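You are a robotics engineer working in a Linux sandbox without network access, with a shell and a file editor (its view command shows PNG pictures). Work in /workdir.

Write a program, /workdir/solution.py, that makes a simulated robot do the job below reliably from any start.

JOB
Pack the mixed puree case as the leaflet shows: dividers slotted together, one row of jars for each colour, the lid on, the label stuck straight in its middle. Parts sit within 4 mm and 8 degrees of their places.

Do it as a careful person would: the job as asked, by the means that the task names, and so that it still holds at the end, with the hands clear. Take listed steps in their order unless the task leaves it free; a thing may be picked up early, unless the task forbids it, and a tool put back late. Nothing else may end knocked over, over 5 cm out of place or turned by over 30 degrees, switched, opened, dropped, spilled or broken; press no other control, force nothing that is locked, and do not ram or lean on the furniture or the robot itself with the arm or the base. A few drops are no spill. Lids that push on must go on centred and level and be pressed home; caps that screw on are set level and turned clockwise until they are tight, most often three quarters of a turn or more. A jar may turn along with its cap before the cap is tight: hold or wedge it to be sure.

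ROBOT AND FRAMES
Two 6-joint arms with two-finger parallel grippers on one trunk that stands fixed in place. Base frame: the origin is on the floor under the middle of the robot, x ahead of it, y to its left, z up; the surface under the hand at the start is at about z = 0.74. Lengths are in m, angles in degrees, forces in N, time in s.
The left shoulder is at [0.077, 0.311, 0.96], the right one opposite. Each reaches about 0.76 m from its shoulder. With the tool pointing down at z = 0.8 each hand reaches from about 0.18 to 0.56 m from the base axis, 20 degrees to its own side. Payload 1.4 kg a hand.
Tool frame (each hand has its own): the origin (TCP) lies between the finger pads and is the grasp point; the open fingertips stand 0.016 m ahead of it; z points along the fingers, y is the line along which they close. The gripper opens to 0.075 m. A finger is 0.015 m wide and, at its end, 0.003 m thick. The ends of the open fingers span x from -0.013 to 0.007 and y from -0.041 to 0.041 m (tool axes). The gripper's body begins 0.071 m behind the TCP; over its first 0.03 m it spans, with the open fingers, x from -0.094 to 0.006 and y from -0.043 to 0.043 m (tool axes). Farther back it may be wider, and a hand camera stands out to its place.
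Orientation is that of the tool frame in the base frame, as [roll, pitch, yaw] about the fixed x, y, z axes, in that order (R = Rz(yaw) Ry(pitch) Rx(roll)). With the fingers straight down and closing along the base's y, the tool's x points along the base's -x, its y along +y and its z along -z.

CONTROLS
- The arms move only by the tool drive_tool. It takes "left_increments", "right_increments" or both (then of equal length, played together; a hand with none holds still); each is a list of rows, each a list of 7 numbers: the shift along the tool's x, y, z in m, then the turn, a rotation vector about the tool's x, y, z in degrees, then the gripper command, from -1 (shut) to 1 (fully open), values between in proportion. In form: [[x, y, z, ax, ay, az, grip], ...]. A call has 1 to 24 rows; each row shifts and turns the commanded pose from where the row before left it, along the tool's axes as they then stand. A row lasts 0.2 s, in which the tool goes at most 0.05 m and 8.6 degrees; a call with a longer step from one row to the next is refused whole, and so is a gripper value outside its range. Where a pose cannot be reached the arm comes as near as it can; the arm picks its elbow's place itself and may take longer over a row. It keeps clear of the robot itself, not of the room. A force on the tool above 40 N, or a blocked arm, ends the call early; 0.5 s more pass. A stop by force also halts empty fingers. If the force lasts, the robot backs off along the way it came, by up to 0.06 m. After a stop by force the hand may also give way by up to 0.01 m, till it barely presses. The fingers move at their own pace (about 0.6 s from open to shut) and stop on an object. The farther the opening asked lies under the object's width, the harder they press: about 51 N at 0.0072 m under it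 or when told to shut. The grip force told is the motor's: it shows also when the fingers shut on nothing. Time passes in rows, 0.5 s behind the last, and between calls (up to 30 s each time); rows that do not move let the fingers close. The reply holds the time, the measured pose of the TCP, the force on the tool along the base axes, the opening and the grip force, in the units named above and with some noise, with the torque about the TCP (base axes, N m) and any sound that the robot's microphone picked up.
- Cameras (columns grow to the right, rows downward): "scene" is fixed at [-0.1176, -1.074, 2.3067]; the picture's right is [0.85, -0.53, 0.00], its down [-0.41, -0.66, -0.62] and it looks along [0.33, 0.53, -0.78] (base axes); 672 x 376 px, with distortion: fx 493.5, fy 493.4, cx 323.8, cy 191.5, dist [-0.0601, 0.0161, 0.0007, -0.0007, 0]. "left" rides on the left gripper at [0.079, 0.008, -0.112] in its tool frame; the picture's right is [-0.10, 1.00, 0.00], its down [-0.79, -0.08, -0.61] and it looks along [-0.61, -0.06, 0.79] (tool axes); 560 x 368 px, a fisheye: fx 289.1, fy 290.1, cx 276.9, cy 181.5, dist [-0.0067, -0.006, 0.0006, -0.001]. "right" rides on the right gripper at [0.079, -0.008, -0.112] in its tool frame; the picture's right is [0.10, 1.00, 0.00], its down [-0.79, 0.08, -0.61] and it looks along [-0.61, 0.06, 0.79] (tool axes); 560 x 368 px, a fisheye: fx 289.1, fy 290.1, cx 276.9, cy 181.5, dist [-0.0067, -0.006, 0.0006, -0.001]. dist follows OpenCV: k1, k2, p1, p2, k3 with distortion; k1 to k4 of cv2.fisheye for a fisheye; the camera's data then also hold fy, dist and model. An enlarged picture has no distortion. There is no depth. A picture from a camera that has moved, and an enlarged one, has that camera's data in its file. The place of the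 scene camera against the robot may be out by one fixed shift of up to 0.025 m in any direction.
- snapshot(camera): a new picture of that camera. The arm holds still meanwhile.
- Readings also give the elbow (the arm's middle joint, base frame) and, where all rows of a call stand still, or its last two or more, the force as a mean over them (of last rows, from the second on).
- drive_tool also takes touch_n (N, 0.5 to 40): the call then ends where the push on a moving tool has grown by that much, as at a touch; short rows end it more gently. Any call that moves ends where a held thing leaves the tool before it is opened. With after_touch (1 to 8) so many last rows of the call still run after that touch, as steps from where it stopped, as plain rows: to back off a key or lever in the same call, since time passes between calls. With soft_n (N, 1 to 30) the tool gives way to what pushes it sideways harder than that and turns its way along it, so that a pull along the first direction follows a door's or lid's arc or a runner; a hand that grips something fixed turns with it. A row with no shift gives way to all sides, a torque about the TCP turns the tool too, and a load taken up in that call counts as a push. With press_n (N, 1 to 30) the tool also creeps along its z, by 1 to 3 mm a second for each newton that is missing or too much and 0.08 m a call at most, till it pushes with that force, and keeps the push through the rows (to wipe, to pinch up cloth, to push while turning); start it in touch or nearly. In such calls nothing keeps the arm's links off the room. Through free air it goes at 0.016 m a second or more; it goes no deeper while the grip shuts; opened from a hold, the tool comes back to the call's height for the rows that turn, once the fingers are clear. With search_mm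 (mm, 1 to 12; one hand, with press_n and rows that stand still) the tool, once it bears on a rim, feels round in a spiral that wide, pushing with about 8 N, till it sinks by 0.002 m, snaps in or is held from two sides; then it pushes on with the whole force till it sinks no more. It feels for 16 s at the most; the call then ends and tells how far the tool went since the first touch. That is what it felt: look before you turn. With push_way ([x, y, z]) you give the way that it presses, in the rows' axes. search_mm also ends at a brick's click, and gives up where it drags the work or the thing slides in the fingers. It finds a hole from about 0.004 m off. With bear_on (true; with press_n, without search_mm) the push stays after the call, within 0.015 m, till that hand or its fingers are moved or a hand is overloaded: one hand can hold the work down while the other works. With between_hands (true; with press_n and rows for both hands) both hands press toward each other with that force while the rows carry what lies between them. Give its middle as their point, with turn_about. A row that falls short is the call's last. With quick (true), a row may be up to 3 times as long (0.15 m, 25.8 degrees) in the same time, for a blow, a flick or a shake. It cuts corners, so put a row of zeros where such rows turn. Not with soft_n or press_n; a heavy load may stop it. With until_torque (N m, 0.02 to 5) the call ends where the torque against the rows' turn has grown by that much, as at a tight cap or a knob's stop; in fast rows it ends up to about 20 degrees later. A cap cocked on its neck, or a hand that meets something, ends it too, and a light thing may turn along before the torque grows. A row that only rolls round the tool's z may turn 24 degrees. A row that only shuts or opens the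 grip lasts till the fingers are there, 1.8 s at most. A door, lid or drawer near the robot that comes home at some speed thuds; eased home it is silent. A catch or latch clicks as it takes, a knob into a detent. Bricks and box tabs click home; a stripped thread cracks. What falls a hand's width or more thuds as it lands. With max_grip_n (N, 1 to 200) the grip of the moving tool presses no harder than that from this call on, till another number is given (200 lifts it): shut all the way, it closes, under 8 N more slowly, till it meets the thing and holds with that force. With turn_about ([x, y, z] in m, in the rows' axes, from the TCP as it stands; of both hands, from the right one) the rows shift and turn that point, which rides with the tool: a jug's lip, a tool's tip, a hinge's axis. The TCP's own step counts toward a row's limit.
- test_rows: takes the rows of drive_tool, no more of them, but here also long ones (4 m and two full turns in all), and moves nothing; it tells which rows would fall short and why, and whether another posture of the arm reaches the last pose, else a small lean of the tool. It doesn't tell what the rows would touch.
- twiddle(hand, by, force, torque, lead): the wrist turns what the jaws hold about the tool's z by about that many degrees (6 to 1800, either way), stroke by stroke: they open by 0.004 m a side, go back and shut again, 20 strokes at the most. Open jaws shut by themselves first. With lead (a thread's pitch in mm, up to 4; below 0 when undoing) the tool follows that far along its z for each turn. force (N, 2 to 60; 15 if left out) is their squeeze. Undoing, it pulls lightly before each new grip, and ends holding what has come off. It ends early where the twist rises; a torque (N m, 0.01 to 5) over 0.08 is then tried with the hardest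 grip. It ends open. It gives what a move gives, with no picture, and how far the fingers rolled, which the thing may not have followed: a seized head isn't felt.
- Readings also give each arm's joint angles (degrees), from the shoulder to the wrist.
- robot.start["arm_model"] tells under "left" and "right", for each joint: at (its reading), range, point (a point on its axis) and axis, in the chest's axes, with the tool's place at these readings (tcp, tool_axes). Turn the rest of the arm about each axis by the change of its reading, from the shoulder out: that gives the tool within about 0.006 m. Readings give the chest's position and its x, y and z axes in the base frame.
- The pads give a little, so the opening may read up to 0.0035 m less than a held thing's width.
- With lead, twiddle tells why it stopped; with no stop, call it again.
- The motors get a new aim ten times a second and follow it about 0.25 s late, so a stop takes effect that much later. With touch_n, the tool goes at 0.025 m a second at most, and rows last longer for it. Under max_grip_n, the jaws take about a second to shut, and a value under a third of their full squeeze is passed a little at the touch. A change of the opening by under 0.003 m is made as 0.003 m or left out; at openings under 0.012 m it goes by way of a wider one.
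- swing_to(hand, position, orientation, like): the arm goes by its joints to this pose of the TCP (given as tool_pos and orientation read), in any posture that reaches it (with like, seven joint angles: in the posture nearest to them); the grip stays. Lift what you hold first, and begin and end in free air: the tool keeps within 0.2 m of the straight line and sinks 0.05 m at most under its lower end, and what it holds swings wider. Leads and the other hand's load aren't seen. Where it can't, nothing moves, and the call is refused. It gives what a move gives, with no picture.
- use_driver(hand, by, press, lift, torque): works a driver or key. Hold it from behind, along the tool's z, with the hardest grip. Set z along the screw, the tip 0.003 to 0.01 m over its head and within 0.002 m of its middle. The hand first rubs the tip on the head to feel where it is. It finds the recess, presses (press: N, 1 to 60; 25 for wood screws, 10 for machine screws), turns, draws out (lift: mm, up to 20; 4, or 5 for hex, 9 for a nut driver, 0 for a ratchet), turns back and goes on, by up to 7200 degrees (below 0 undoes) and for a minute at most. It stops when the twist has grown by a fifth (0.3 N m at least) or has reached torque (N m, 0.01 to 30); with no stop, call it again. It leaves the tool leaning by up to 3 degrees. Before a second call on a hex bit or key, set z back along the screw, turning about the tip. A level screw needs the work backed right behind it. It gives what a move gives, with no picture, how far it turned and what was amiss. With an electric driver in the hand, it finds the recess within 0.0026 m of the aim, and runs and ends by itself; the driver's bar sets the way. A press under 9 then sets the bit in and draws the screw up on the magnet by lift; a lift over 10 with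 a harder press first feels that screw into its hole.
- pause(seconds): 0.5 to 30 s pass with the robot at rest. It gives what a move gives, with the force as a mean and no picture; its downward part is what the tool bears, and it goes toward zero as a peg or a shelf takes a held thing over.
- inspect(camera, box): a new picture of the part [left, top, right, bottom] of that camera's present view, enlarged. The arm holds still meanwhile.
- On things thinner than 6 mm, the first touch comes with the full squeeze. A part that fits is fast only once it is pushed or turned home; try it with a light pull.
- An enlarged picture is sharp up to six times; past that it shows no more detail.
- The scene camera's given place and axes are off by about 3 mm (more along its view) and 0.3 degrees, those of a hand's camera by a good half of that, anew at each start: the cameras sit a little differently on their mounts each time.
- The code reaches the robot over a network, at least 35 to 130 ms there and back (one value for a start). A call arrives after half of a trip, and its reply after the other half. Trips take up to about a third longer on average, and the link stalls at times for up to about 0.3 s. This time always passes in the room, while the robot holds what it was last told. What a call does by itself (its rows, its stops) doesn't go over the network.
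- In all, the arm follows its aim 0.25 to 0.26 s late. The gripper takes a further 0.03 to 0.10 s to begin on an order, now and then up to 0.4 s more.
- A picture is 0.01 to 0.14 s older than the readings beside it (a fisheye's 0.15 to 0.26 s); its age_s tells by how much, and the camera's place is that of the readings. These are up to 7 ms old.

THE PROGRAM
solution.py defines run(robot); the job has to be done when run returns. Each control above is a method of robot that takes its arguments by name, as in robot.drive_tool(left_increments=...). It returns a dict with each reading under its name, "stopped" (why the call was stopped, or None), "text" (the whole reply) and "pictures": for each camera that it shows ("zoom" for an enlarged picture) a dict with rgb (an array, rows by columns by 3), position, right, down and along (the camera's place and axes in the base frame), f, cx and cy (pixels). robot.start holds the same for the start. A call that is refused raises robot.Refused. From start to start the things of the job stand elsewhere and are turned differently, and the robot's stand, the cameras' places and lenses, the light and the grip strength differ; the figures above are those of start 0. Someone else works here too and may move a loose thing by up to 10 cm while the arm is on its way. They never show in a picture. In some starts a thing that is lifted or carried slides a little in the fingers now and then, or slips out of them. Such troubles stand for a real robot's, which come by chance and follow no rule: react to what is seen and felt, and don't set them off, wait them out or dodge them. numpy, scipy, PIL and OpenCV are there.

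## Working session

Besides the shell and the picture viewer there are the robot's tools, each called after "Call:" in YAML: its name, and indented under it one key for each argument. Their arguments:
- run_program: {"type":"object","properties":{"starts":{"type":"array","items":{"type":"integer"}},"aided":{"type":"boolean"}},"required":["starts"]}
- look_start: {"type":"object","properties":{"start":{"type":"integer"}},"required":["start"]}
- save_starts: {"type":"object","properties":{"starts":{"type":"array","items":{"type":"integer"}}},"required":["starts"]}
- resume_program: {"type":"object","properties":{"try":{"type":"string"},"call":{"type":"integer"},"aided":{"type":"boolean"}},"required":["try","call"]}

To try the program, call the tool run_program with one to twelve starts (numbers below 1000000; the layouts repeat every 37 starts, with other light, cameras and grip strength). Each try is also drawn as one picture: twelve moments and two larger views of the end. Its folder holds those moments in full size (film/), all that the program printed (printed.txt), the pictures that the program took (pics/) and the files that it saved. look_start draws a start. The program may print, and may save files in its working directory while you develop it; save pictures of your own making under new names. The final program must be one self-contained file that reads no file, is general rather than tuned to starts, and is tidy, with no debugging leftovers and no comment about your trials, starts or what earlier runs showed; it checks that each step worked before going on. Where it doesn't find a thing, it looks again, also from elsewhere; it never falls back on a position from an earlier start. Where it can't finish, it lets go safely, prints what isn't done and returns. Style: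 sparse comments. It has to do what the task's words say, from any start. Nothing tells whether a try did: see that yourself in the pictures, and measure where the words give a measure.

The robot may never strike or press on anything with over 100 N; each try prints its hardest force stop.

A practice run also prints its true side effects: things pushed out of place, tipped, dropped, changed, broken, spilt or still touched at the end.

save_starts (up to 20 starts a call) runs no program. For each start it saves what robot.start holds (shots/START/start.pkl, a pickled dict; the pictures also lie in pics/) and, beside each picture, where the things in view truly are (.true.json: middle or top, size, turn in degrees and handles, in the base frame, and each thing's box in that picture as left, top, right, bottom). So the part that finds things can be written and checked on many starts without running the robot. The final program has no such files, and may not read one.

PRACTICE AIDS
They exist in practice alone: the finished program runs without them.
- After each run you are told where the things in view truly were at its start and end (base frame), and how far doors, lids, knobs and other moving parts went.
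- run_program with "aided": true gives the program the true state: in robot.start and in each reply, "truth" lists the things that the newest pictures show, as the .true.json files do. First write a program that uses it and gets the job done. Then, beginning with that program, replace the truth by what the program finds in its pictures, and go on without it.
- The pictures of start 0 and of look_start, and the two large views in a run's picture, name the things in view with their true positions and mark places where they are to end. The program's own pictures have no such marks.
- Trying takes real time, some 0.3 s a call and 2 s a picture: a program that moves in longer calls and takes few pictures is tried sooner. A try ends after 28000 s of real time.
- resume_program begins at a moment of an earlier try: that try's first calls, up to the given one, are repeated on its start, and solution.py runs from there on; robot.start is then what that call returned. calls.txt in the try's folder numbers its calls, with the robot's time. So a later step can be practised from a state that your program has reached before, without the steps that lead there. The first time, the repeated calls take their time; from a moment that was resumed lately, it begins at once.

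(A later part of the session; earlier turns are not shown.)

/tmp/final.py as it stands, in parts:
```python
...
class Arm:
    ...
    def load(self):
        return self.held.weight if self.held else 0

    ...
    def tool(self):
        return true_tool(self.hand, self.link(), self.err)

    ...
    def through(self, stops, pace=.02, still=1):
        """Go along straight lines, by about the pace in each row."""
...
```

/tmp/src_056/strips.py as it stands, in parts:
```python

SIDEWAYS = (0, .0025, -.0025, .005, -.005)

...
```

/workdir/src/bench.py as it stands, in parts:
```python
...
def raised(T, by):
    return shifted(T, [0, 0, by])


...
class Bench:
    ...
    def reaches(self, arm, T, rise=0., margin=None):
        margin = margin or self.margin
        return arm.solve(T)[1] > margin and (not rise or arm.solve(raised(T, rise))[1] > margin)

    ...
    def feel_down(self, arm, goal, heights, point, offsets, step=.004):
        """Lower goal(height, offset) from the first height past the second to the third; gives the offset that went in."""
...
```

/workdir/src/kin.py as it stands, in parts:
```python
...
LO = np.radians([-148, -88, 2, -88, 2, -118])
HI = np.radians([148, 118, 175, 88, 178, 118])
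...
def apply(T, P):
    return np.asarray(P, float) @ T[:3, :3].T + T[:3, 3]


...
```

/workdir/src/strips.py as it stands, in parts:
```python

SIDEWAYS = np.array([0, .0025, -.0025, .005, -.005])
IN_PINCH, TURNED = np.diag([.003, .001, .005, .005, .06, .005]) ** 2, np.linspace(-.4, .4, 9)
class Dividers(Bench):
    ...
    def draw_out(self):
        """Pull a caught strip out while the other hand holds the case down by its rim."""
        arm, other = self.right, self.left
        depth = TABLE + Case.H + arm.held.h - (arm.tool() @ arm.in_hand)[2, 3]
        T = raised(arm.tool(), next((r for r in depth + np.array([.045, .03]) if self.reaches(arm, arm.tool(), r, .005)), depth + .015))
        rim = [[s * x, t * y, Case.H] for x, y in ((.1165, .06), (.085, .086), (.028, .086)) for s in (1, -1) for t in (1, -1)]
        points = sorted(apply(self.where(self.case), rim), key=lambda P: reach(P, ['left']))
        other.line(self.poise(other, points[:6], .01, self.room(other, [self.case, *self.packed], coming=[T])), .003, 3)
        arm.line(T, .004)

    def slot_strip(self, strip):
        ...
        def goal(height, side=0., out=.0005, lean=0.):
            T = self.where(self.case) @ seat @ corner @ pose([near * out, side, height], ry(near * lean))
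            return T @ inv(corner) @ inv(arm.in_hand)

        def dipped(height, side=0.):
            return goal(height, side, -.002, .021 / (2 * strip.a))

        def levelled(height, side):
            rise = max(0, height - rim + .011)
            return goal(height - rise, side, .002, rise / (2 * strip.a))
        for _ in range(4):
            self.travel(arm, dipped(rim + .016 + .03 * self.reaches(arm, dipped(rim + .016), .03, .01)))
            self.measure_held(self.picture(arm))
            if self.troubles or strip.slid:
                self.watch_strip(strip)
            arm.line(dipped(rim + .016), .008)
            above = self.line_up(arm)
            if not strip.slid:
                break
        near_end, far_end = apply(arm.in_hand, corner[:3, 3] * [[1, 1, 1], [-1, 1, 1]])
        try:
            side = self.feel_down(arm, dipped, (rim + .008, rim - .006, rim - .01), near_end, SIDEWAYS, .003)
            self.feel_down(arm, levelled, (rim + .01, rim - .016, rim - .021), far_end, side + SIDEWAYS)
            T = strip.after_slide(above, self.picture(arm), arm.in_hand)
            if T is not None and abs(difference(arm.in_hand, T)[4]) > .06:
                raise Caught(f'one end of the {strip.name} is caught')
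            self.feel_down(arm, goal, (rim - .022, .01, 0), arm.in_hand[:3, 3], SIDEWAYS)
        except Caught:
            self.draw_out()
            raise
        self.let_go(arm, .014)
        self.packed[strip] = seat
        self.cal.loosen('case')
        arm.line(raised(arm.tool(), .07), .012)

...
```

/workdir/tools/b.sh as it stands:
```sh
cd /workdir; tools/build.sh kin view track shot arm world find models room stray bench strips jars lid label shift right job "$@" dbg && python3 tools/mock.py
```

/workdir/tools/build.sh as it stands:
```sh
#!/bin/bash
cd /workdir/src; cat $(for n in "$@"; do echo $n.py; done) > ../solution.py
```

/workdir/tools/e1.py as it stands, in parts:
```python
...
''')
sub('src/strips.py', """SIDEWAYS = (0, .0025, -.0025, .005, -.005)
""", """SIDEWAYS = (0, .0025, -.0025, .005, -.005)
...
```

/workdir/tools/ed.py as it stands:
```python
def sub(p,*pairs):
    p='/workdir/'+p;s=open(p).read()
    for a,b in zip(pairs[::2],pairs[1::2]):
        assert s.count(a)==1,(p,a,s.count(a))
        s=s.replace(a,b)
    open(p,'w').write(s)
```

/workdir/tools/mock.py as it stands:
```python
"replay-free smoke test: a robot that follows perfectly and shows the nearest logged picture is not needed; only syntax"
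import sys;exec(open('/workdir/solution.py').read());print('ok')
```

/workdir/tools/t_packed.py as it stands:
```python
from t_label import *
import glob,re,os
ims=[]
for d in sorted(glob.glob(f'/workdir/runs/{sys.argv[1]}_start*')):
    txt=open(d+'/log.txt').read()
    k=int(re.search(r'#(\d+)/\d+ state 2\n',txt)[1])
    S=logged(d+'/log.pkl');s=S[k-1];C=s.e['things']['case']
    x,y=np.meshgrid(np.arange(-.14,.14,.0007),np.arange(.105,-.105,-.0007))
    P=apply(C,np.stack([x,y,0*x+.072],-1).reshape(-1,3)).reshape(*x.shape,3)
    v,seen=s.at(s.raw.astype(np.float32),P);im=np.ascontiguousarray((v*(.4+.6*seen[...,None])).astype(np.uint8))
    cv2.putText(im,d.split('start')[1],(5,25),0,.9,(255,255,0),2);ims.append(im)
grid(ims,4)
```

```bash
cd /workdir; for s in 73 36 114 57 113 85 24 147 184 59; do echo "== $s"; grep -E " note (trouble|caught|slide)" runs/077_start$s/log.txt | cut -d' ' -f1,3- | sed 's/caught long strip/L/;s/caught short strip/S/' | cut -c1-70 | tr '\n' ';'; echo; done
```

```text
== 73
#31/82 slide right (0.5688 -0.0771 0.7400|[ 0.   0.  89.4]) (0.5401 -0;#49/204 L 2 0.06729 0;#49/214 L 2 0.06633 2.5;#49/225 L 2 0.0676 -2.5;#63/352 S 2 0.06884 0;#63/363 S 2 0.06761 2.5;#63/373 S 2 0.06896 -2.5;#63/384 S 2 0.06978 5;#63/396 S 2 0.06796 -5;#63/402 trouble the short strip 2 is caught on its way;
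== 36
#31/87 slide right (0.5706 -0.0776 0.7400|[ 0.   0.  89.5]) (0.5409 -0;#73/383 trouble one end of the short strip 3 is caught;#81/438 S 3 0.01803 0;
== 114
#31/85 slide right (0.5574 -0.0695 0.7400|[ 0.   0.  -2.5]) (0.5132 -0;#66/316 S 2 0.06885 0;#66/327 S 2 0.06888 2.5;#66/342 S 2 0.06829 -2.5;#66/355 S 2 0.06872 5;
== 57
#23/53 slide left (0.4759 -0.0440 0.7400|[ 0.  0. 79.]) (0.4613 -0.014;#38/160 L 2 0.06899 0;#38/170 L 2 0.06992 2.5;#38/178 L 2 0.07036 -2.5;#38/187 L 2 0.07033 5;#38/196 L 2 0.07045 -5;#38/204 trouble the long strip 2 is caught on its way;
== 113

== 85
#19/45 slide right (0.5315 -0.1538 0.7400|[ 0.   0.  84.2]) (0.4877 -0;
== 24
#19/45 slide right (0.3406 -0.1847 0.7400|[ 0.   0.  86.2]) (0.3703 -0;
== 147
#31/83 slide right (0.5701 -0.0766 0.7400|[ 0.   0.  89.7]) (0.5408 -0;#49/202 L 2 0.08251 0;#49/209 L 2 0.09174 2.5;#49/220 L 2 0.09892 -2.5;#49/244 L 2 0.06882 5;#49/255 L 2 0.06926 -5;#49/261 trouble the long strip 2 is caught on its way;#56/298 L 2 0.06697 0;#70/432 S 2 0.06919 0;#70/453 S 2 0.0678 2.5;#70/464 S 2 0.06765 -2.5;#77/532 S 3 0.06857 0;#77/542 S 3 0.06912 2.5;#77/551 S 3 0.06942 -2.5;#77/561 S 3 0.06915 5;#77/571 S 3 0.06832 -5;#77/579 trouble the short strip 3 is caught on its way;
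== 184
#22/55 trouble the green jar 4 slipped out;#49/132 slide right (0.5685 -0.0765 0.7400|[ 0.   0.  89.6]) (0.5395 -;#67/244 L 2 0.08433 0;#67/266 L 2 0.07081 2.5;#67/282 L 2 0.06896 -2.5;#67/296 L 2 0.06615 5;#67/310 L 2 0.06728 -5;#67/317 trouble the long strip 2 is caught on its way;#74/355 L 2 0.06853 0;#88/561 S 2 0.05775 0;#88/579 S 2 0.05848 2.5;#88/596 S 2 0.05619 -2.5;#89/618 S 2 0.03998 0;#89/635 S 2 0.03749 2.5;#89/651 S 2 0.03358 -2.5;#89/662 S 2 0.03523 5;#89/670 S 2 0.03666 -5;#89/676 trouble the short strip 2 is caught on its way;#92/688 slide left (0.5470 -0.0576 0.7400|[ 0.   0.  80.1]) (0.5468 -0;#101/741 trouble a pose is out of reach;#106/755 trouble the green jar 2 is not where it was;#114/836 S 2 0.01868 0;#114/841 S 2 0.02697 2.5;#114/855 S 2 0.02231 -2.5;#114/864 S 2 0.02353 5;#114/879 S 2 0.02093 -5;#114/887 trouble a pose is out of reach;#123/916 slide left (0.5452 -0.0572 0.7400|[ 0.   0.  91.2]) (0.5151 -;#138/1011 S 3 0.06953 0;#138/1021 S 3 0.07072 2.5;#138/1031 S 3 0.07028 -2.5;#139/1054 S 3 0.0235 0;#139/1067 S 3 0.02131 2.5;#139/1076 S 3 0.02327 -2.5;
== 59
#25/65 slide right (0.4461 -0.1209 0.7400|[ 0.  0. 90.]) (0.5713 -0.15;#45/170 L 2 0.07813 0;#45/193 L 2 0.06464 2.5;#64/335 S 2 0.06477 0;
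```

```bash
cd /workdir; f(){ grep -E "^#$2/" runs/077_start$1/log.txt | grep -E "sink|caught|slide" | cut -d' ' -f2- | sed 's/sink //' | tr -s ' ' | head -$3 | tr '\n' ';' | sed 's/note/\nnote/g'; echo; echo; }; f 147 49 50; f 57 38 45; f 114 66 45; f 73 63 30; f 113 30 30; cd tools; cat > t_q.py <<'E'
from t_label import *
import sys
for r,k in zip(sys.argv[1::2],sys.argv[2::2]):
    L=pickle.load(open(f'/workdir/runs/{r}/log.pkl','rb'))
    M=[m for m in L['moves'] if m['k']==int(k) and m['hand']=='right']
    print(r,k,len(M))
    for m in M[:16]: print(m['n'],np.degrees(m['q']).round(1),np.degrees(m['want']-m['q']).round(1),np.degrees(m['bias']).round(1),np.degrees(m['fr']).round(1))
print(np.degrees(LO),np.degrees(HI))
E
python t_q.py 077_start147 49
```

```text
slide [0. 0.1 0. ] 0.4558 0.4565;80.5 [-1.3 0.8 -1.5];82.6 [-0.1 1. -3.6];80.0 [ 0.4 0.1 -3.4];76.4 [-0.9 -0.8 -2.4];74.3 [-0.7 -0.7 -3.3];68.1 [-0.7 -0.9 0.2];65.9 [-1. -1. -0.7];62.6 [-0.4 1. -0.3];57.6 [0.8 1.5 1.6];79.7 [ 0.7 0. -1.9];81.4 [-0.4 -0.6 -7.5];81.6 [-0.5 -1.4 -6.2];82.5 [-0.6 -1.3 -6.9];
note caught long strip 2 0.08251 0;91.5 [-0.5 -0.8 -6. ];92.0 [-1. -0.4 -6.5];91.7 [ 0.9 -0.9 -5.7];
note caught long strip 2 0.09174 2.5;101.6 [-2.3 1. -6.8];104.5 [-2.6 -0.4 -8.9];94.5 [ 1.6 -0.2 4. ];100.2 [-1.2 -0.7 -5.7];99.9 [-1.2 -0.4 -5.7];98.9 [-1.3 0.1 -5. ];
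note caught long strip 2 0.09892 -2.5;103.3 [-1. 1.4 0.2];105.7 [-0.7 0.3 -2.4];102.0 [ 0.3 -0.5 -2.3];96.4 [ 0.8 0.9 -0.4];92.1 [ 0.4 0.7 -0.1];87.0 [1.8 0.1 1. ];86.9 [0.5 0.4 0.1];84.0 [-1.1 0.3 -1. ];78.0 [-0.2 0.2 1. ];75.4 [-0.8 1.3 -0.4];69.8 [-0.1 0.2 5.2];70.2 [-2.2 -3.3 -0.4];70.4 [-2.8 -2.6 -0.6];71.0 [-3.1 -2.1 -1.2];72.0 [-2.5 -1.3 -6.2];69.5 [-2. -0.3 -3.5];69.3 [-1.7 -0.4 -5.8];68.8 [-1.5 -0.6 -5.5];68.8 [-2.1 -1. -6. ];
note caught long strip 2 0.06882 5;76.3 [-0.3 0.9 -2.4];71.1 [-0.3 0.8 -0.9];69.9 [-1.9 0.4 -3.6];69.4 [-2.1 0.6 -5.5];

slide [-3.4 0.5 3.8] 0.43 0.4612;78.2 [-1.3 0.8 0.8];75.8 [1.3 2. 2.3];75.2 [-0.9 -0.2 0. ];74.6 [-1.6 -1. -2.4];72.1 [-0. -0.9 0.1];70.0 [-0.4 -1. -0.8];66.9 [ 0.7 0.7 -0.8];63.9 [-0. 0.7 -0.7];58.3 [1.5 0.3 1.9];80.2 [-0.6 -0.5 -2.2];77.9 [-0.9 0.8 -3.7];73.6 [-0.6 0.9 -1.6];70.0 [-0. -0.7 -2.1];69.7 [-0.9 -1. -5.7];69.5 [-1.2 -0.9 -5.8];69.0 [-1.7 -1.5 -5.5];
note caught long strip 2 0.06899 0;73.8 [-1.3 0. -1.8];71.1 [-1.1 0.1 -3.1];70.9 [-2.2 -0.7 -5.8];70.6 [-2.4 -0.7 -5.8];69.9 [-2.4 -0.7 -5.3];
note caught long strip 2 0.06992 2.5;78.1 [ 0.1 -0. -5.2];74.5 [ 0.6 0. -2.4];70.4 [ 0.1 0.6 -1.9];70.6 [-1.8 -0.8 -6.1];70.7 [-1.8 -0.9 -6.1];70.4 [-1.7 -0.9 -5.7];
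note caught long strip 2 0.07036 -2.5;74.9 [-0.6 0.2 -1.5];71.1 [-1.2 0.3 -1.7];70.8 [-1.9 -1.1 -5.5];70.8 [-1.8 -1.2 -6. ];70.3 [-2. -1.2 -5.5];
note caught long strip 2 0.07033 5;76.3 [-0.3 -0.5 -3. ];71.2 [-0.4 -0.3 -1. ];70.8 [-0.7 -0.1 -4.6];70.9 [-1.2 -1.1 -6. ];70.4 [-1.5 -1.4 -5.6];
note caught long strip 2 0.07045 -5;
note trouble the long strip 2 is caught on its way;

slide [-0.6 0. -0.3] 0.7974 0.8035;77.3 [-0.9 -0. -1.3];76.1 [-2. -0.5 -3.1];74.5 [-2.4 -0.6 -4.4];69.0 [-2. -0.4 -0.5];66.8 [1.8 1. 1.7];67.3 [ 0.7 0.8 -0.5];63.2 [0.2 0.6 0.6];59.2 [2.3 0.9 1.6];83.3 [-4.1 1.6 -8.1];74.4 [-0.3 3.2 2.9];77.6 [-0.7 0.3 -3.2];74.5 [-0.9 0.3 -2.9];69.8 [-0.6 0.5 -1.3];69.4 [-2.2 0.2 -4.9];68.9 [-2. 0.4 -5.5];68.8 [-2.1 0.4 -5.9];
note caught short strip 2 0.06885 0;76.6 [-1.9 -0.2 -4.1];73.0 [-0.9 0.8 -2.5];70.1 [-0.7 -0.4 -3.1];69.2 [-1.1 0.5 -5.1];69.0 [-1.2 0.4 -5.8];68.9 [-1.4 0.3 -5.9];
note caught short strip 2 0.06888 2.5;78.2 [-3.4 0.2 -6.4];74.3 [-1.6 0.8 -2. ];74.9 [-1.5 0.1 -2.6];72.2 [0.3 0.4 0.1];74.3 [-1.4 -2.4 -6.1];71.5 [-0.8 -0. -3.2];68.8 [-2.7 1. -3.2];68.4 [-2.4 0.9 -5.7];68.4 [-2.4 1. -5.9];68.3 [-2.4 0.8 -5.9];
note caught short strip 2 0.06829 -2.5;74.8 [-1.8 0.1 -3.5];71.7 [-2. -0. -3.];70.9 [-2.2 0.2 -2.1];67.0 [0.4 1.4 1.8];70.8 [-1.1 -1.4 -6. ];69.4 [-1. -0.4 -4.6];69.4 [-0.8 -0.8 -6. ];69.0 [-1. -0.9 -5.6];68.7 [-1. -0.5 -5.7];

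slide [0.4 0.1 0.3] 0.6938 0.6984;77.6 [-1. -0. -1.6];74.5 [-0.5 -0.2 -1.5];70.1 [-0.7 -1. -0.1];66.4 [0.2 0. 0.6];63.5 [-0.4 0.9 0.5];60.3 [0.4 1.1 0.7];82.9 [-2.7 -4.2 -6.5];79.2 [-0.3 -2.9 -2.3];72.8 [3.3 1.3 4.1];74.6 [-0.8 1.8 -1.8];69.6 [-0.4 -1.7 -0.8];68.6 [ 0.1 -1.2 0.2];69.3 [-2.3 -1.9 -4.5];69.1 [-2.3 -1.9 -5.8];68.8 [-2.2 -1.8 -5.8];
note caught short strip 2 0.06884 0;75.3 [-1.7 0.2 -3.4];71.7 [-0.2 -1. -2.5];69.0 [-1.1 -2. -3.3];68.3 [-1.9 -2.5 -5.4];68.0 [-1.6 -2.5 -5.6];67.6 [-1.6 -2.5 -5.6];
note caught short strip 2 0.06761 2.5;76.8 [-1.9 0. -6.2];74.5 [-0.7 -1.2 -3.7];69.7 [ 0.6 0.4 -1.2];69.7 [-4.1 -2.4 -5.2];69.5 [-3.9 -2.5 -5.8];69.0 [-4.2 -2.7 -5.4];



077_start147 49 71
3 [ 26.8  50.9  52.   60.6 106.7  51.1] [ 0.1  0.3  1.2 -0.6 -0.1 -0.6] [ 0.1 -0.1 -0.9  0.3 -0.1  0. ] [0.2 1.2 0.7 0.7 0.8 0.7]
1 [ 26.8  50.2  53.3  59.7 106.3  50.5] [ 0.   1.  -0.   0.3  0.2 -0.2] [ 0.1 -0.  -0.9  0.4  0.   0. ] [0.2 1.2 0.7 0.7 0.8 0.7]
1 [ 26.8  50.2  52.8  60.5 106.6  50.5] [ 0.   1.   0.4 -0.4  0.1 -0.2] [ 0.1 -0.  -0.9  0.4  0.  -0. ] [0.2 1.2 0.7 0.7 0.8 0.7]
1 [ 26.8  50.4  53.4  59.9 106.8  50.4] [ 0.   1.   0.4 -0.4 -0.1 -0.1] [ 0.1  0.1 -0.9  0.4  0.  -0.1] [0.2 1.2 0.7 0.7 0.8 0.7]
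1 [ 26.8  50.5  54.   58.9 106.9  50.4] [ 0.   0.9  0.3 -0.  -0.1 -0.1] [ 0.1  0.1 -0.8  0.3  0.  -0.1] [0.2 1.2 0.7 0.7 0.8 0.7]
1 [ 26.8  50.7  54.   58.8 106.8  50.4] [ 0.   0.7  1.  -0.6 -0.1 -0.1] [ 0.1  0.1 -0.7  0.2  0.  -0.1] [0.2 1.2 0.7 0.7 0.8 0.7]
1 [ 26.9  50.8  55.3  57.4 106.8  50.4] [-0.   0.6  0.3  0.2 -0.1 -0. ] [ 0.1  0.1 -0.6  0.2 -0.1 -0.1] [0.2 1.2 0.7 0.7 0.8 0.7]
1 [ 26.8  51.   55.5  57.1 106.8  50.4] [-0.   0.5  0.7 -0.1 -0.1 -0. ] [ 0.1  0.1 -0.5  0.2 -0.1 -0.1] [0.2 1.2 0.7 0.7 0.8 0.7]
1 [ 26.9  50.9  56.4  56.4 106.2  50.3] [-0.   0.6  0.4 -0.1  0.3 -0. ] [ 0.1  0.1 -0.5  0.1 -0.  -0.1] [0.2 1.2 0.8 0.7 0.8 0.7]
1 [ 26.9  50.9  57.5  55.4 106.4  50.3] [-0.   0.6 -0.2  0.3  0.3  0. ] [ 0.1  0.1 -0.6  0.2 -0.  -0.1] [0.2 1.2 0.7 0.7 0.8 0.7]
2 [ 26.3  50.9  57.6  55.5 106.9  50.6] [-0.2 -0.1  0.8 -0.1 -0.1  0.2] [ 0.  -0.  -0.5  0.1 -0.1  0. ] [0.2 1.2 0.8 0.7 0.8 0.7]
1 [ 26.7  50.5  57.4  56.1 106.2  51. ] [ 0.1  1.  -0.1  0.2 -0.3 -0.3] [ 0.  -0.  -0.5  0.1 -0.1  0. ] [0.2 1.2 0.8 0.7 0.8 0.7]
1 [ 27.3  50.1  57.1  56.2 104.8  50.1] [-0.2  2.3 -1.4  1.1  0.3  0.2] [-0.  -0.  -0.6  0.2  0.   0. ] [0.2 1.2 0.8 0.7 0.8 0.7]
1 [ 27.   50.6  56.5  56.6 105.3  50.3] [-0.3  1.6 -0.2  0.3  0.3  0.3] [-0.   0.1 -0.7  0.2  0.   0. ] [0.2 1.3 0.8 0.7 0.8 0.7]
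1 [ 26.7  50.8  56.2  56.9 105.8  50.5] [-0.1  1.4  0.2 -0.  -0.1  0.1] [-0.   0.2 -0.6  0.2  0.   0. ] [0.2 1.3 0.8 0.7 0.8 0.7]
3 [ 25.3  48.4  61.1  53.3 108.8  51.4] [ 0.   0.4  0.2  0.  -0.1 -0.1] [ 0.1 -0.2 -0.4  0.  -0.1 -0. ] [0.2 1.3 0.8 0.7 0.8 0.7]
[-148.  -88.    2.  -88.    2. -118.] [148. 118. 175.  88. 178. 118.]
```

```bash
cd /workdir/tools; cat > /tmp/e.py <<'E'
from ed import sub
sub('src/strips.py', """
        def levelled(height, side):
            rise = max(0, height - rim + .011)
            return goal(height - rise, side, .002, rise / (2 * strip.a))
""", "", """        near_end, far_end = apply(arm.in_hand, corner[:3, 3] * [[1, 1, 1], [-1, 1, 1]])
""", """        end, middle = apply(arm.in_hand, corner[:3, 3]), arm.in_hand[:3, 3]
""", "near_end, SIDEWAYS, .003)", "end, SIDEWAYS, .003)",
"""            self.feel_down(arm, levelled, (rim + .01, rim - .016, rim - .021), far_end, side + SIDEWAYS)
""", """            arm.through([dipped(rim - .011, side, .002), goal(rim - .014, side, .002)], .003)
            side = self.feel_down(arm, goal, (rim - .015, rim - .019, rim - .023), middle, (0, *SIDEWAYS))
""", """            self.feel_down(arm, goal, (rim - .022, .01, 0), arm.in_hand[:3, 3], SIDEWAYS)
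""", """            self.feel_down(arm, goal, (rim - .024, .01, 0), middle, (side / 2, *SIDEWAYS))
""", "SIDEWAYS = np.array([0, .0025, -.0025, .005, -.005])", "SIDEWAYS = (0, .0025, -.0025, .005, -.005)",
"def dipped(height, side=0.):\n            return goal(height, side, -.002,", "def dipped(height, side=0., out=-.002):\n            return goal(height, side, out,",
"""        T = raised(arm.tool(), next((r for r in depth + np.array([.045, .03]) if self.reaches(arm, arm.tool(), r, .005)), depth + .015))
""", """        T = raised(arm.tool(), depth + next((r for r in (.045, .03) if self.reaches(arm, arm.tool(), depth + r, .005)), .015))
""")
E
PYTHONPATH=. python /tmp/e.py; ./b.sh xw; cd ..;  f(){ grep -E "^#$2/" runs/077_start$1/log.txt | grep -E "sink|caught|slide" | cut -d' ' -f2- | sed 's/sink //' | tr -s ' ' | head -$3 | tr '\n' ';' | sed 's/note/\nnote/g'; echo; echo; }; f 36 72 50; f 36 73 10; grep -E "slide|watch|note" runs/077_start36/log.txt | tail -14 | cut -c1-120; grep -E "slide \[|watch|note (trou|slide|pin)" runs/077_start184/log.txt | sed -n '/^#8[5-9]/,$p' | cut -c1-110 | head -40
```

```text
ok
slide [-0.6 0.1 -0.7] 0.7329 0.7578;79.0 [-0.7 1.2 -0. ];77.2 [-1.3 0.7 -1.2];71.6 [1. 1.8 1.4];72.4 [-0.5 -0.2 -0.7];65.8 [1.5 1. 2.9];65.0 [1.7 1.3 0.8];64.7 [-0.3 0.2 0.2];60.0 [1.3 1.1 2. ];76.8 [-0.7 -0.3 -3.1];69.1 [0.6 0.9 1.7];66.0 [ 1.5 -0.3 0.8];64.6 [ 1.2 -0.7 1.4];60.7 [0.7 0.5 1.3];58.5 [ 1.5 -0.3 -0.5];57.8 [ 0.7 -0.2 0.2];53.8 [-0.5 -0.6 0.2];47.7 [-1.2 1. 2.3];

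slide [ 8. 0. -4.5] 0.5144 0.6252;
note trouble one end of the short strip 3 is caught;

#61/313 slide [-0.2 -0.1  0. ] 0.9391 0.9405
#66/346 slide [-4.   0.7 20.6] 0.1941 0.6767
#68/350 watch short strip 3 n74/99 odd1.0
#70/354 slide [10.4 -0.5 -1.4] 0.7363 0.8405
#71/356 slide [-0.6  0.1 -1.4] 0.8617 0.8756
#72/358 slide [-0.6  0.1 -0.7] 0.7329 0.7578
#73/378 slide [ 8.   0.  -4.5] 0.5144 0.6252
#73/378 note pin (0.5017 0.0883 0.8289|[-180.    56.    93.4])
#73/383 note trouble one end of the short strip 3 is caught
#76/395 slide [ 4.8  0.  -2.8] 0.8714 0.8962
#78/399 watch short strip 3 n80/99 odd1.8
#80/403 slide [0.  0.1 0. ] 0.781 0.7821
#81/425 slide [ 5.8 -0.1  1.4] 0.5147 0.6065
#81/438 note caught short strip 3 0.01803 0
#87/467 slide [-0.2 -0.1  0. ] 0.6493 0.6512
#88/469 slide [0. 0. 0.] 0.5892 0.5993
#89/606 slide [ 2.   0.7 -1.4] 0.586 0.7961
#89/671 note pin (0.4631 0.0510 0.8311|[180.   40.  148.3])
#89/676 note trouble the short strip 2 is caught on its way
#92/688 note slide left (0.5470 -0.0576 0.7400|[ 0.   0.  80.1]) (0.5468 -0.0576 0.7400|[ 0.   0.  88.1]) (0.1
#96/708 slide [0.4 0.7 0.7] 0.5718 0.59
#98/712 watch short strip 2 n83/98 odd1.7
#100/716 slide [0.4 0.  0.3] 0.8081 0.8089
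#101/740 slide [0. 0. 0.] 0.9474 0.9474
#101/741 note trouble a pose is out of reach
#106/755 note trouble the green jar 2 is not where it was
#109/766 slide [0. 0. 0.] 0.7595 0.7595
#111/770 watch short strip 2 n80/99 odd1.9
#113/774 slide [0. 0. 0.] 0.8675 0.8678
#114/818 slide [-0.6  0.5 -2.4] 0.8621 0.8817
#114/880 note pin (0.4552 0.0306 0.8317|[180.   32.  145.7])
#114/887 note trouble a pose is out of reach
#121/910 slide [0. 0. 0.] 0.8416 0.8416
#123/916 note slide left (0.5452 -0.0572 0.7400|[ 0.   0.  91.2]) (0.5151 -0.0581 0.7400|[ 0.   0.  91.2]) (-0
#127/934 slide [1.4 0.5 1.4] 0.8416 0.9016
#129/938 watch short strip 2 n78/98 odd3.3
#131/942 slide [-0.2 -0.1  0. ] 0.8652 0.866
#132/962 slide [-0.2  0.1 -0.3] 0.9521 0.953
#137/995 slide [-0.8 -0.1 -0.3] 0.6887 0.6981
#138/997 slide [ 0.  -0.1  0.3] 0.604 0.6165
#139/1043 slide [0. 0. 0.] 0.8916 0.8971
```

```bash
cd /workdir; sed -i 's/T)\[4\]) > .06:/T)[4]) > .09:/' src/strips.py; tools/b.sh xw
```

```text
ok
```

Call:
run_program:
  starts: [73,36,147,184,221,114,57,59]

```text
start 73: the program ran to its end; ended at 611 s after 397 calls; force stops 0; side effects: none; picture: runs/078_start73/film.png
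truly, at the start (base frame, m): puree case middle [0.578, -0.075, 0.777], turned -90.0 degrees; long divider strip middle [0.354, -0.326, 0.772], turned -84.0 degrees; long divider strip middle [0.383, -0.323, 0.772], turned -84.0 degrees; short divider strip middle [0.413, -0.319, 0.773], turned -84.0 degrees; short divider strip middle [0.443, -0.316, 0.773], turned -84.0 degrees; short divider strip middle [0.473, -0.313, 0.773], turned -84.0 degrees; puree jar middle [0.651, 0.407, 0.774], turned -66.0 degrees; puree jar middle [0.58, 0.309, 0.774], turned -178.0 degrees; puree jar middle [0.377, 0.129, 0.774], turned -66.0 degrees; puree jar middle [0.541, 0.098, 0.774], turned 167.0 degrees; puree jar middle [0.482, 0.183, 0.774], turned -91.0 degrees; puree jar middle [0.654, 0.096, 0.774], turned 19.0 degrees; puree jar middle [0.485, 0.306, 0.774], turned 146.0 degrees; puree jar middle [0.403, -0.108, 0.774], turned -109.0 degrees; puree jar middle [0.382, 0.464, 0.774], turned -148.0 degrees; puree jar middle [0.387, 0.216, 0.774], turned -51.0 degrees
truly, at the end (base frame, m): puree case middle [0.542, -0.051, 0.777], turned -91.0 degrees; long divider strip middle [0.571, -0.05, 0.77], turned 89.0 degrees; long divider strip middle [0.514, -0.049, 0.77], turned 89.0 degrees; short divider strip middle [0.541, -0.107, 0.769], turned -1.0 degrees; short divider strip middle [0.542, -0.05, 0.769], turned -1.0 degrees; short divider strip middle [0.543, 0.007, 0.769], turned -1.0 degrees; puree jar middle [0.651, 0.407, 0.774], turned -66.0 degrees; puree jar middle [0.58, 0.309, 0.774], turned -178.0 degrees; puree jar middle [0.377, 0.129, 0.774], turned -66.0 degrees; puree jar middle [0.436, 0.376, 0.774], turned -159.0 degrees; puree jar middle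 [0.482, 0.183, 0.774], turned -91.0 degrees; puree jar middle [0.392, 0.301, 0.774], turned 8.0 degrees; puree jar middle [0.485, 0.306, 0.774], turned 146.0 degrees; puree jar middle [0.403, -0.108, 0.774], turned -109.0 degrees; puree jar middle [0.382, 0.464, 0.774], turned -148.0 degrees; puree jar middle [0.387, 0.216, 0.774], turned -51.0 degrees
SystemError: strips done

start 36: the program ran to its end; ended at 621 s after 436 calls; force stops 0; side effects: none; picture: runs/078_start36/film.png
truly, at the start (base frame, m): puree case middle [0.578, -0.074, 0.777], turned -90.0 degrees; long divider strip middle [0.354, -0.326, 0.772], turned -84.0 degrees; long divider strip middle [0.384, -0.323, 0.772], turned -84.0 degrees; short divider strip middle [0.413, -0.319, 0.773], turned -84.0 degrees; short divider strip middle [0.443, -0.316, 0.773], turned -84.0 degrees; short divider strip middle [0.473, -0.312, 0.773], turned -84.0 degrees; puree jar middle [0.651, 0.408, 0.774], turned -66.0 degrees; puree jar middle [0.58, 0.309, 0.774], turned -178.0 degrees; puree jar middle [0.377, 0.129, 0.774], turned -65.0 degrees; puree jar middle [0.54, 0.098, 0.774], turned 167.0 degrees; puree jar middle [0.482, 0.184, 0.774], turned -91.0 degrees; puree jar middle [0.654, 0.096, 0.774], turned 19.0 degrees; puree jar middle [0.485, 0.306, 0.774], turned 146.0 degrees; puree jar middle [0.403, -0.108, 0.774], turned -109.0 degrees; puree jar middle [0.382, 0.464, 0.774], turned -148.0 degrees; puree jar middle [0.387, 0.216, 0.774], turned -51.0 degrees
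truly, at the end (base frame, m): puree case middle [0.548, -0.044, 0.777], turned -98.0 degrees; long divider strip middle [0.577, -0.048, 0.77], turned 81.0 degrees; long divider strip middle [0.521, -0.039, 0.77], turned 81.0 degrees; short divider strip middle [0.54, -0.1, 0.769], turned -9.0 degrees; short divider strip middle [0.548, -0.043, 0.769], turned -9.0 degrees; short divider strip middle [0.557, 0.013, 0.769], turned -9.0 degrees; puree jar middle [0.651, 0.408, 0.774], turned -66.0 degrees; puree jar middle [0.58, 0.309, 0.774], turned -178.0 degrees; puree jar middle [0.377, 0.129, 0.774], turned -65.0 degrees; puree jar middle [0.388, 0.325, 0.774], turned -166.0 degrees; puree jar middle [0.482, 0.184, 0.774], turned -91.0 degrees; puree jar middle [0.509, 0.398, 0.774], turned 51.0 degrees; puree jar middle [0.485, 0.306, 0.774], turned 146.0 degrees; puree jar middle [0.403, -0.108, 0.774], turned -109.0 degrees; puree jar middle [0.382, 0.464, 0.774], turned -148.0 degrees; puree jar middle [0.387, 0.216, 0.774], turned -51.0 degrees
SystemError: strips done

start 147: the program ran to its end; ended at 606 s after 417 calls; force stops 0; side effects: none; picture: runs/078_start147/film.png
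truly, at the start (base frame, m): puree case middle [0.578, -0.074, 0.777], turned -90.0 degrees; long divider strip middle [0.354, -0.326, 0.772], turned -84.0 degrees; long divider strip middle [0.384, -0.323, 0.772], turned -84.0 degrees; short divider strip middle [0.413, -0.319, 0.773], turned -84.0 degrees; short divider strip middle [0.443, -0.316, 0.773], turned -84.0 degrees; short divider strip middle [0.473, -0.312, 0.773], turned -84.0 degrees; puree jar middle [0.651, 0.408, 0.774], turned -66.0 degrees; puree jar middle [0.58, 0.309, 0.774], turned -178.0 degrees; puree jar middle [0.377, 0.129, 0.774], turned -65.0 degrees; puree jar middle [0.54, 0.098, 0.774], turned 167.0 degrees; puree jar middle [0.482, 0.184, 0.774], turned -91.0 degrees; puree jar middle [0.654, 0.096, 0.774], turned 19.0 degrees; puree jar middle [0.485, 0.306, 0.774], turned 146.0 degrees; puree jar middle [0.403, -0.108, 0.774], turned -109.0 degrees; puree jar middle [0.382, 0.464, 0.774], turned -148.0 degrees; puree jar middle [0.387, 0.216, 0.774], turned -51.0 degrees
truly, at the end (base frame, m): puree case middle [0.55, -0.046, 0.777], turned -98.0 degrees; long divider strip middle [0.578, -0.051, 0.77], turned 82.0 degrees; long divider strip middle [0.522, -0.042, 0.77], turned 82.0 degrees; short divider strip middle [0.542, -0.102, 0.769], turned -9.0 degrees; short divider strip middle [0.55, -0.046, 0.769], turned -9.0 degrees; short divider strip middle [0.558, 0.01, 0.769], turned -8.0 degrees; puree jar middle [0.651, 0.408, 0.774], turned -66.0 degrees; puree jar middle [0.58, 0.309, 0.774], turned -178.0 degrees; puree jar middle [0.377, 0.129, 0.774], turned -65.0 degrees; puree jar middle [0.435, 0.376, 0.774], turned -158.0 degrees; puree jar middle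 [0.482, 0.184, 0.774], turned -91.0 degrees; puree jar middle [0.39, 0.301, 0.774], turned 18.0 degrees; puree jar middle [0.485, 0.306, 0.774], turned 146.0 degrees; puree jar middle [0.403, -0.108, 0.774], turned -109.0 degrees; puree jar middle [0.382, 0.464, 0.774], turned -148.0 degrees; puree jar middle [0.387, 0.216, 0.774], turned -51.0 degrees
SystemError: strips done

start 184: the program ran to its end; ended at 573 s after 380 calls; force stops 0; side effects: none; picture: runs/078_start184/film.png
truly, at the start (base frame, m): puree case middle [0.578, -0.074, 0.777], turned -90.0 degrees; long divider strip middle [0.354, -0.326, 0.772], turned -84.0 degrees; long divider strip middle [0.384, -0.323, 0.772], turned -84.0 degrees; short divider strip middle [0.413, -0.319, 0.773], turned -84.0 degrees; short divider strip middle [0.443, -0.316, 0.773], turned -84.0 degrees; short divider strip middle [0.473, -0.312, 0.773], turned -84.0 degrees; puree jar middle [0.651, 0.408, 0.774], turned -66.0 degrees; puree jar middle [0.58, 0.309, 0.774], turned -178.0 degrees; puree jar middle [0.377, 0.129, 0.774], turned -65.0 degrees; puree jar middle [0.54, 0.098, 0.774], turned 167.0 degrees; puree jar middle [0.482, 0.184, 0.774], turned -91.0 degrees; puree jar middle [0.654, 0.096, 0.774], turned 19.0 degrees; puree jar middle [0.485, 0.306, 0.774], turned 146.0 degrees; puree jar middle [0.403, -0.108, 0.774], turned -109.0 degrees; puree jar middle [0.382, 0.464, 0.774], turned -148.0 degrees; puree jar middle [0.387, 0.216, 0.774], turned -51.0 degrees
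truly, at the end (base frame, m): puree case middle [0.548, -0.041, 0.777], turned -98.0 degrees; long divider strip middle [0.575, -0.046, 0.77], turned 82.0 degrees; long divider strip middle [0.519, -0.038, 0.77], turned 82.0 degrees; short divider strip middle [0.54, -0.098, 0.769], turned -8.0 degrees; short divider strip middle [0.547, -0.042, 0.769], turned -8.0 degrees; short divider strip middle [0.555, 0.014, 0.769], turned -9.0 degrees; puree jar middle [0.651, 0.408, 0.774], turned -66.0 degrees; puree jar middle [0.58, 0.309, 0.774], turned -178.0 degrees; puree jar middle [0.377, 0.129, 0.774], turned -65.0 degrees; puree jar middle [0.386, 0.324, 0.774], turned -166.0 degrees; puree jar middle [0.482, 0.184, 0.774], turned -91.0 degrees; puree jar middle [0.51, 0.399, 0.774], turned 51.0 degrees; puree jar middle [0.485, 0.306, 0.774], turned 146.0 degrees; puree jar middle [0.403, -0.108, 0.774], turned -109.0 degrees; puree jar middle [0.382, 0.464, 0.774], turned -148.0 degrees; puree jar middle [0.387, 0.216, 0.774], turned -51.0 degrees
SystemError: strips done

start 221: the program ran to its end; ended at 668 s after 397 calls; force stops 0; side effects: none; picture: runs/078_start221/film.png
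truly, at the start (base frame, m): puree case middle [0.578, -0.074, 0.777], turned -90.0 degrees; long divider strip middle [0.354, -0.326, 0.772], turned -84.0 degrees; long divider strip middle [0.384, -0.323, 0.772], turned -84.0 degrees; short divider strip middle [0.413, -0.319, 0.773], turned -84.0 degrees; short divider strip middle [0.443, -0.316, 0.773], turned -84.0 degrees; short divider strip middle [0.473, -0.312, 0.773], turned -84.0 degrees; puree jar middle [0.651, 0.408, 0.774], turned -66.0 degrees; puree jar middle [0.58, 0.309, 0.774], turned -178.0 degrees; puree jar middle [0.377, 0.129, 0.774], turned -65.0 degrees; puree jar middle [0.54, 0.098, 0.774], turned 167.0 degrees; puree jar middle [0.482, 0.184, 0.774], turned -91.0 degrees; puree jar middle [0.654, 0.096, 0.774], turned 19.0 degrees; puree jar middle [0.485, 0.306, 0.774], turned 146.0 degrees; puree jar middle [0.403, -0.108, 0.774], turned -109.0 degrees; puree jar middle [0.382, 0.464, 0.774], turned -148.0 degrees; puree jar middle [0.387, 0.216, 0.774], turned -51.0 degrees
truly, at the end (base frame, m): puree case middle [0.552, -0.043, 0.777], turned -90.0 degrees; long divider strip middle [0.581, -0.044, 0.77], turned 90.0 degrees; long divider strip middle [0.524, -0.044, 0.77], turned 90.0 degrees; short divider strip middle [0.552, -0.101, 0.769], turned 0.0 degrees; short divider strip middle [0.552, -0.044, 0.769], turned 0.0 degrees; short divider strip middle [0.552, 0.013, 0.769], turned 0.0 degrees; puree jar middle [0.651, 0.408, 0.774], turned -66.0 degrees; puree jar middle [0.58, 0.309, 0.774], turned -178.0 degrees; puree jar middle [0.377, 0.129, 0.774], turned -65.0 degrees; puree jar middle [0.391, 0.327, 0.774], turned -157.0 degrees; puree jar middle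 [0.482, 0.184, 0.774], turned -91.0 degrees; puree jar middle [0.507, 0.4, 0.774], turned 49.0 degrees; puree jar middle [0.485, 0.306, 0.774], turned 146.0 degrees; puree jar middle [0.403, -0.108, 0.774], turned -109.0 degrees; puree jar middle [0.382, 0.464, 0.774], turned -148.0 degrees; puree jar middle [0.387, 0.216, 0.774], turned -51.0 degrees
SystemError: strips done

start 114: the program ran to its end; ended at 564 s after 355 calls; force stops 0; side effects: none; picture: runs/078_start114/film.png
truly, at the start (base frame, m): puree case middle [0.563, -0.067, 0.777], turned -2.0 degrees; long divider strip middle [0.34, -0.339, 0.772], turned -96.0 degrees; long divider strip middle [0.37, -0.343, 0.772], turned -96.0 degrees; short divider strip middle [0.399, -0.346, 0.773], turned -96.0 degrees; short divider strip middle [0.429, -0.349, 0.773], turned -96.0 degrees; short divider strip middle [0.459, -0.353, 0.773], turned -96.0 degrees; puree jar middle [0.552, 0.256, 0.774], turned -74.0 degrees; puree jar middle [0.528, 0.348, 0.774], turned 146.0 degrees; puree jar middle [0.365, -0.15, 0.774], turned 87.0 degrees; puree jar middle [0.44, 0.12, 0.774], turned -116.0 degrees; puree jar middle [0.477, 0.255, 0.774], turned -97.0 degrees; puree jar middle [0.628, 0.085, 0.774], turned 175.0 degrees; puree jar middle [0.528, 0.099, 0.774], turned 21.0 degrees; puree jar middle [0.417, 0.501, 0.774], turned 139.0 degrees; puree jar middle [0.626, 0.173, 0.774], turned -121.0 degrees; puree jar middle [0.353, 0.219, 0.774], turned -79.0 degrees
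truly, at the end (base frame, m): puree case middle [0.51, -0.114, 0.777], turned -19.0 degrees; long divider strip middle [0.502, -0.141, 0.77], turned -19.0 degrees; long divider strip middle [0.52, -0.087, 0.77], turned -19.0 degrees; short divider strip middle [0.457, -0.096, 0.769], turned 71.0 degrees; short divider strip middle [0.511, -0.114, 0.769], turned 71.0 degrees; short divider strip middle [0.566, -0.132, 0.769], turned 71.0 degrees; puree jar middle [0.552, 0.256, 0.774], turned -74.0 degrees; puree jar middle [0.528, 0.348, 0.774], turned 146.0 degrees; puree jar middle [0.435, 0.376, 0.774], turned 159.0 degrees; puree jar middle [0.44, 0.12, 0.774], turned -116.0 degrees; puree jar middle [0.477, 0.255, 0.774], turned -97.0 degrees; puree jar middle [0.628, 0.085, 0.774], turned 175.0 degrees; puree jar middle [0.528, 0.099, 0.774], turned 21.0 degrees; puree jar middle [0.417, 0.501, 0.774], turned 139.0 degrees; puree jar middle [0.626, 0.173, 0.774], turned -121.0 degrees; puree jar middle [0.353, 0.219, 0.774], turned -79.0 degrees
SystemError: strips done

start 57: the program ran to its end; ended at 524 s after 332 calls; force stops 0; side effects: none; picture: runs/078_start57/film.png
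truly, at the start (base frame, m): puree case middle [0.482, -0.04, 0.777], turned -101.0 degrees; long divider strip middle [0.423, -0.306, 0.772], turned -102.0 degrees; long divider strip middle [0.452, -0.312, 0.772], turned -102.0 degrees; short divider strip middle [0.481, -0.318, 0.773], turned -102.0 degrees; short divider strip middle [0.511, -0.324, 0.773], turned -102.0 degrees; short divider strip middle [0.54, -0.33, 0.773], turned -102.0 degrees; puree jar middle [0.545, 0.521, 0.774], turned 83.0 degrees; puree jar middle [0.71, 0.104, 0.774], turned 57.0 degrees; puree jar middle [0.466, 0.515, 0.774], turned 91.0 degrees; puree jar middle [0.721, -0.01, 0.774], turned -9.0 degrees; puree jar middle [0.392, 0.433, 0.774], turned -84.0 degrees; puree jar middle [0.515, 0.185, 0.774], turned 70.0 degrees; puree jar middle [0.669, 0.487, 0.774], turned -86.0 degrees; puree jar middle [0.421, 0.164, 0.774], turned -159.0 degrees; puree jar middle [0.572, 0.396, 0.774], turned -75.0 degrees; puree jar middle [0.511, 0.297, 0.774], turned 89.0 degrees
truly, at the end (base frame, m): puree case middle [0.48, -0.037, 0.777], turned -117.0 degrees; long divider strip middle [0.505, -0.051, 0.77], turned -117.0 degrees; long divider strip middle [0.454, -0.025, 0.77], turned -117.0 degrees; short divider strip middle [0.454, -0.089, 0.769], turned 153.0 degrees; short divider strip middle [0.48, -0.038, 0.769], turned 153.0 degrees; short divider strip middle [0.505, 0.012, 0.769], turned 153.0 degrees; puree jar middle [0.545, 0.521, 0.774], turned 83.0 degrees; puree jar middle [0.71, 0.104, 0.774], turned 57.0 degrees; puree jar middle [0.466, 0.515, 0.774], turned 91.0 degrees; puree jar middle [0.721, -0.01, 0.774], turned -9.0 degrees; puree jar middle [0.392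, 0.433, 0.774], turned -84.0 degrees; puree jar middle [0.515, 0.185, 0.774], turned 70.0 degrees; puree jar middle [0.669, 0.487, 0.774], turned -86.0 degrees; puree jar middle [0.421, 0.164, 0.774], turned -159.0 degrees; puree jar middle [0.572, 0.396, 0.774], turned -75.0 degrees; puree jar middle [0.511, 0.297, 0.774], turned 89.0 degrees
SystemError: strips done

start 59: the program ran to its end; ended at 577 s after 358 calls; force stops 0; side effects: none; picture: runs/078_start59/film.png
truly, at the start (base frame, m): puree case middle [0.447, -0.12, 0.777], turned -90.0 degrees; long divider strip middle [0.299, -0.397, 0.772], turned -89.0 degrees; long divider strip middle [0.329, -0.396, 0.772], turned -89.0 degrees; short divider strip middle [0.359, -0.395, 0.773], turned -89.0 degrees; short divider strip middle [0.389, -0.395, 0.773], turned -89.0 degrees; short divider strip middle [0.419, -0.394, 0.773], turned -89.0 degrees; puree jar middle [0.369, 0.323, 0.774], turned 16.0 degrees; puree jar middle [0.375, 0.113, 0.774], turned 15.0 degrees; puree jar middle [0.494, 0.246, 0.774], turned -176.0 degrees; puree jar middle [0.307, 0.031, 0.774], turned 156.0 degrees; puree jar middle [0.284, 0.314, 0.774], turned 44.0 degrees; puree jar middle [0.593, 0.058, 0.774], turned -72.0 degrees; puree jar middle [0.383, 0.235, 0.774], turned 135.0 degrees; puree jar middle [0.583, -0.121, 0.774], turned 99.0 degrees; puree jar middle [0.578, 0.408, 0.774], turned -176.0 degrees; puree jar middle [0.288, 0.184, 0.774], turned -24.0 degrees
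truly, at the end (base frame, m): puree case middle [0.507, -0.021, 0.777], turned -90.0 degrees; long divider strip middle [0.535, -0.022, 0.77], turned 90.0 degrees; long divider strip middle [0.478, -0.022, 0.77], turned 90.0 degrees; short divider strip middle [0.507, -0.079, 0.769], turned 0.0 degrees; short divider strip middle [0.507, -0.022, 0.769], turned 0.0 degrees; short divider strip middle [0.507, 0.035, 0.769], turned -1.0 degrees; puree jar middle [0.369, 0.323, 0.774], turned 16.0 degrees; puree jar middle [0.375, 0.113, 0.774], turned 15.0 degrees; puree jar middle [0.494, 0.246, 0.774], turned -176.0 degrees; puree jar middle [0.307, 0.031, 0.774], turned 156.0 degrees; puree jar middle [0.284, 0.314, 0.774], turned 44.0 degrees; puree jar middle [0.505, 0.35, 0.774], turned -41.0 degrees; puree jar middle [0.383, 0.235, 0.774], turned 135.0 degrees; puree jar middle [0.572, 0.176, 0.774], turned 143.0 degrees; puree jar middle [0.578, 0.408, 0.774], turned -176.0 degrees; puree jar middle [0.288, 0.184, 0.774], turned -24.0 degrees
SystemError: strips done
```

```bash
cd /workdir; for s in 73 36 147 184 221 114 57 59; do echo "== $s"; grep -E " note (trouble|caught|slide)" runs/078_start$s/log.txt | cut -d' ' -f1,3- | sed 's/caught long strip/L/;s/caught short strip/S/' | cut -c1-60 | tr '\n' ';'; echo; done
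```

```text
== 73
#31/82 slide right (0.6346 -0.1093 0.7400|[ 0.   0.  90.2]) ;#49/191 L 2 0.06093 0;#56/255 S 1 0.06653 0;#70/365 S 3 0.06715 0;
== 36
#31/88 slide right (0.5700 -0.0774 0.7400|[ 0.   0.  89.6]) ;#39/134 L 1 0.06717 0;#51/213 L 2 0.06521 0;
== 147
#31/85 slide right (0.5691 -0.0775 0.7400|[ 0.   0.  89.6]) ;#39/138 L 1 0.06587 0;#46/201 L 2 0.0675 0;#53/267 S 1 0.06607 0;
== 184
#31/80 slide right (0.5708 -0.0760 0.7400|[ 0.   0.  89.5]) ;#46/174 L 2 0.06123 0;
== 221
#26/66 trouble the orange jar 4 is not where it was;#47/123 slide right (0.5685 -0.0757 0.7400|[ 0.   0.  89.8]);
== 114
#31/82 slide right (0.5623 -0.1434 0.7400|[ 0.   0.  -2.3]) ;
== 57
#23/53 slide right (0.4750 -0.0440 0.7400|[ 0.   0.  78.9]) ;
== 59
#31/80 slide right (0.4469 -0.1204 0.7400|[ 0.   0.  90.1]) ;
```

```bash
cd /workdir; tools/b.sh x3; cd tools; python t_packed.py 075
```

```text
okTraceback (most recent call last):
  File "/workdir/tools/t_packed.py", line 6, in <module>
    k=int(re.search(r'#(\d+)/\d+ state 2\n',txt)[1])
          ~~~~~~~~~~~~~~~~~~~~~~~~~~~~~~~~~~~~~~^^^
TypeError: 'NoneType' object is not subscriptable
```

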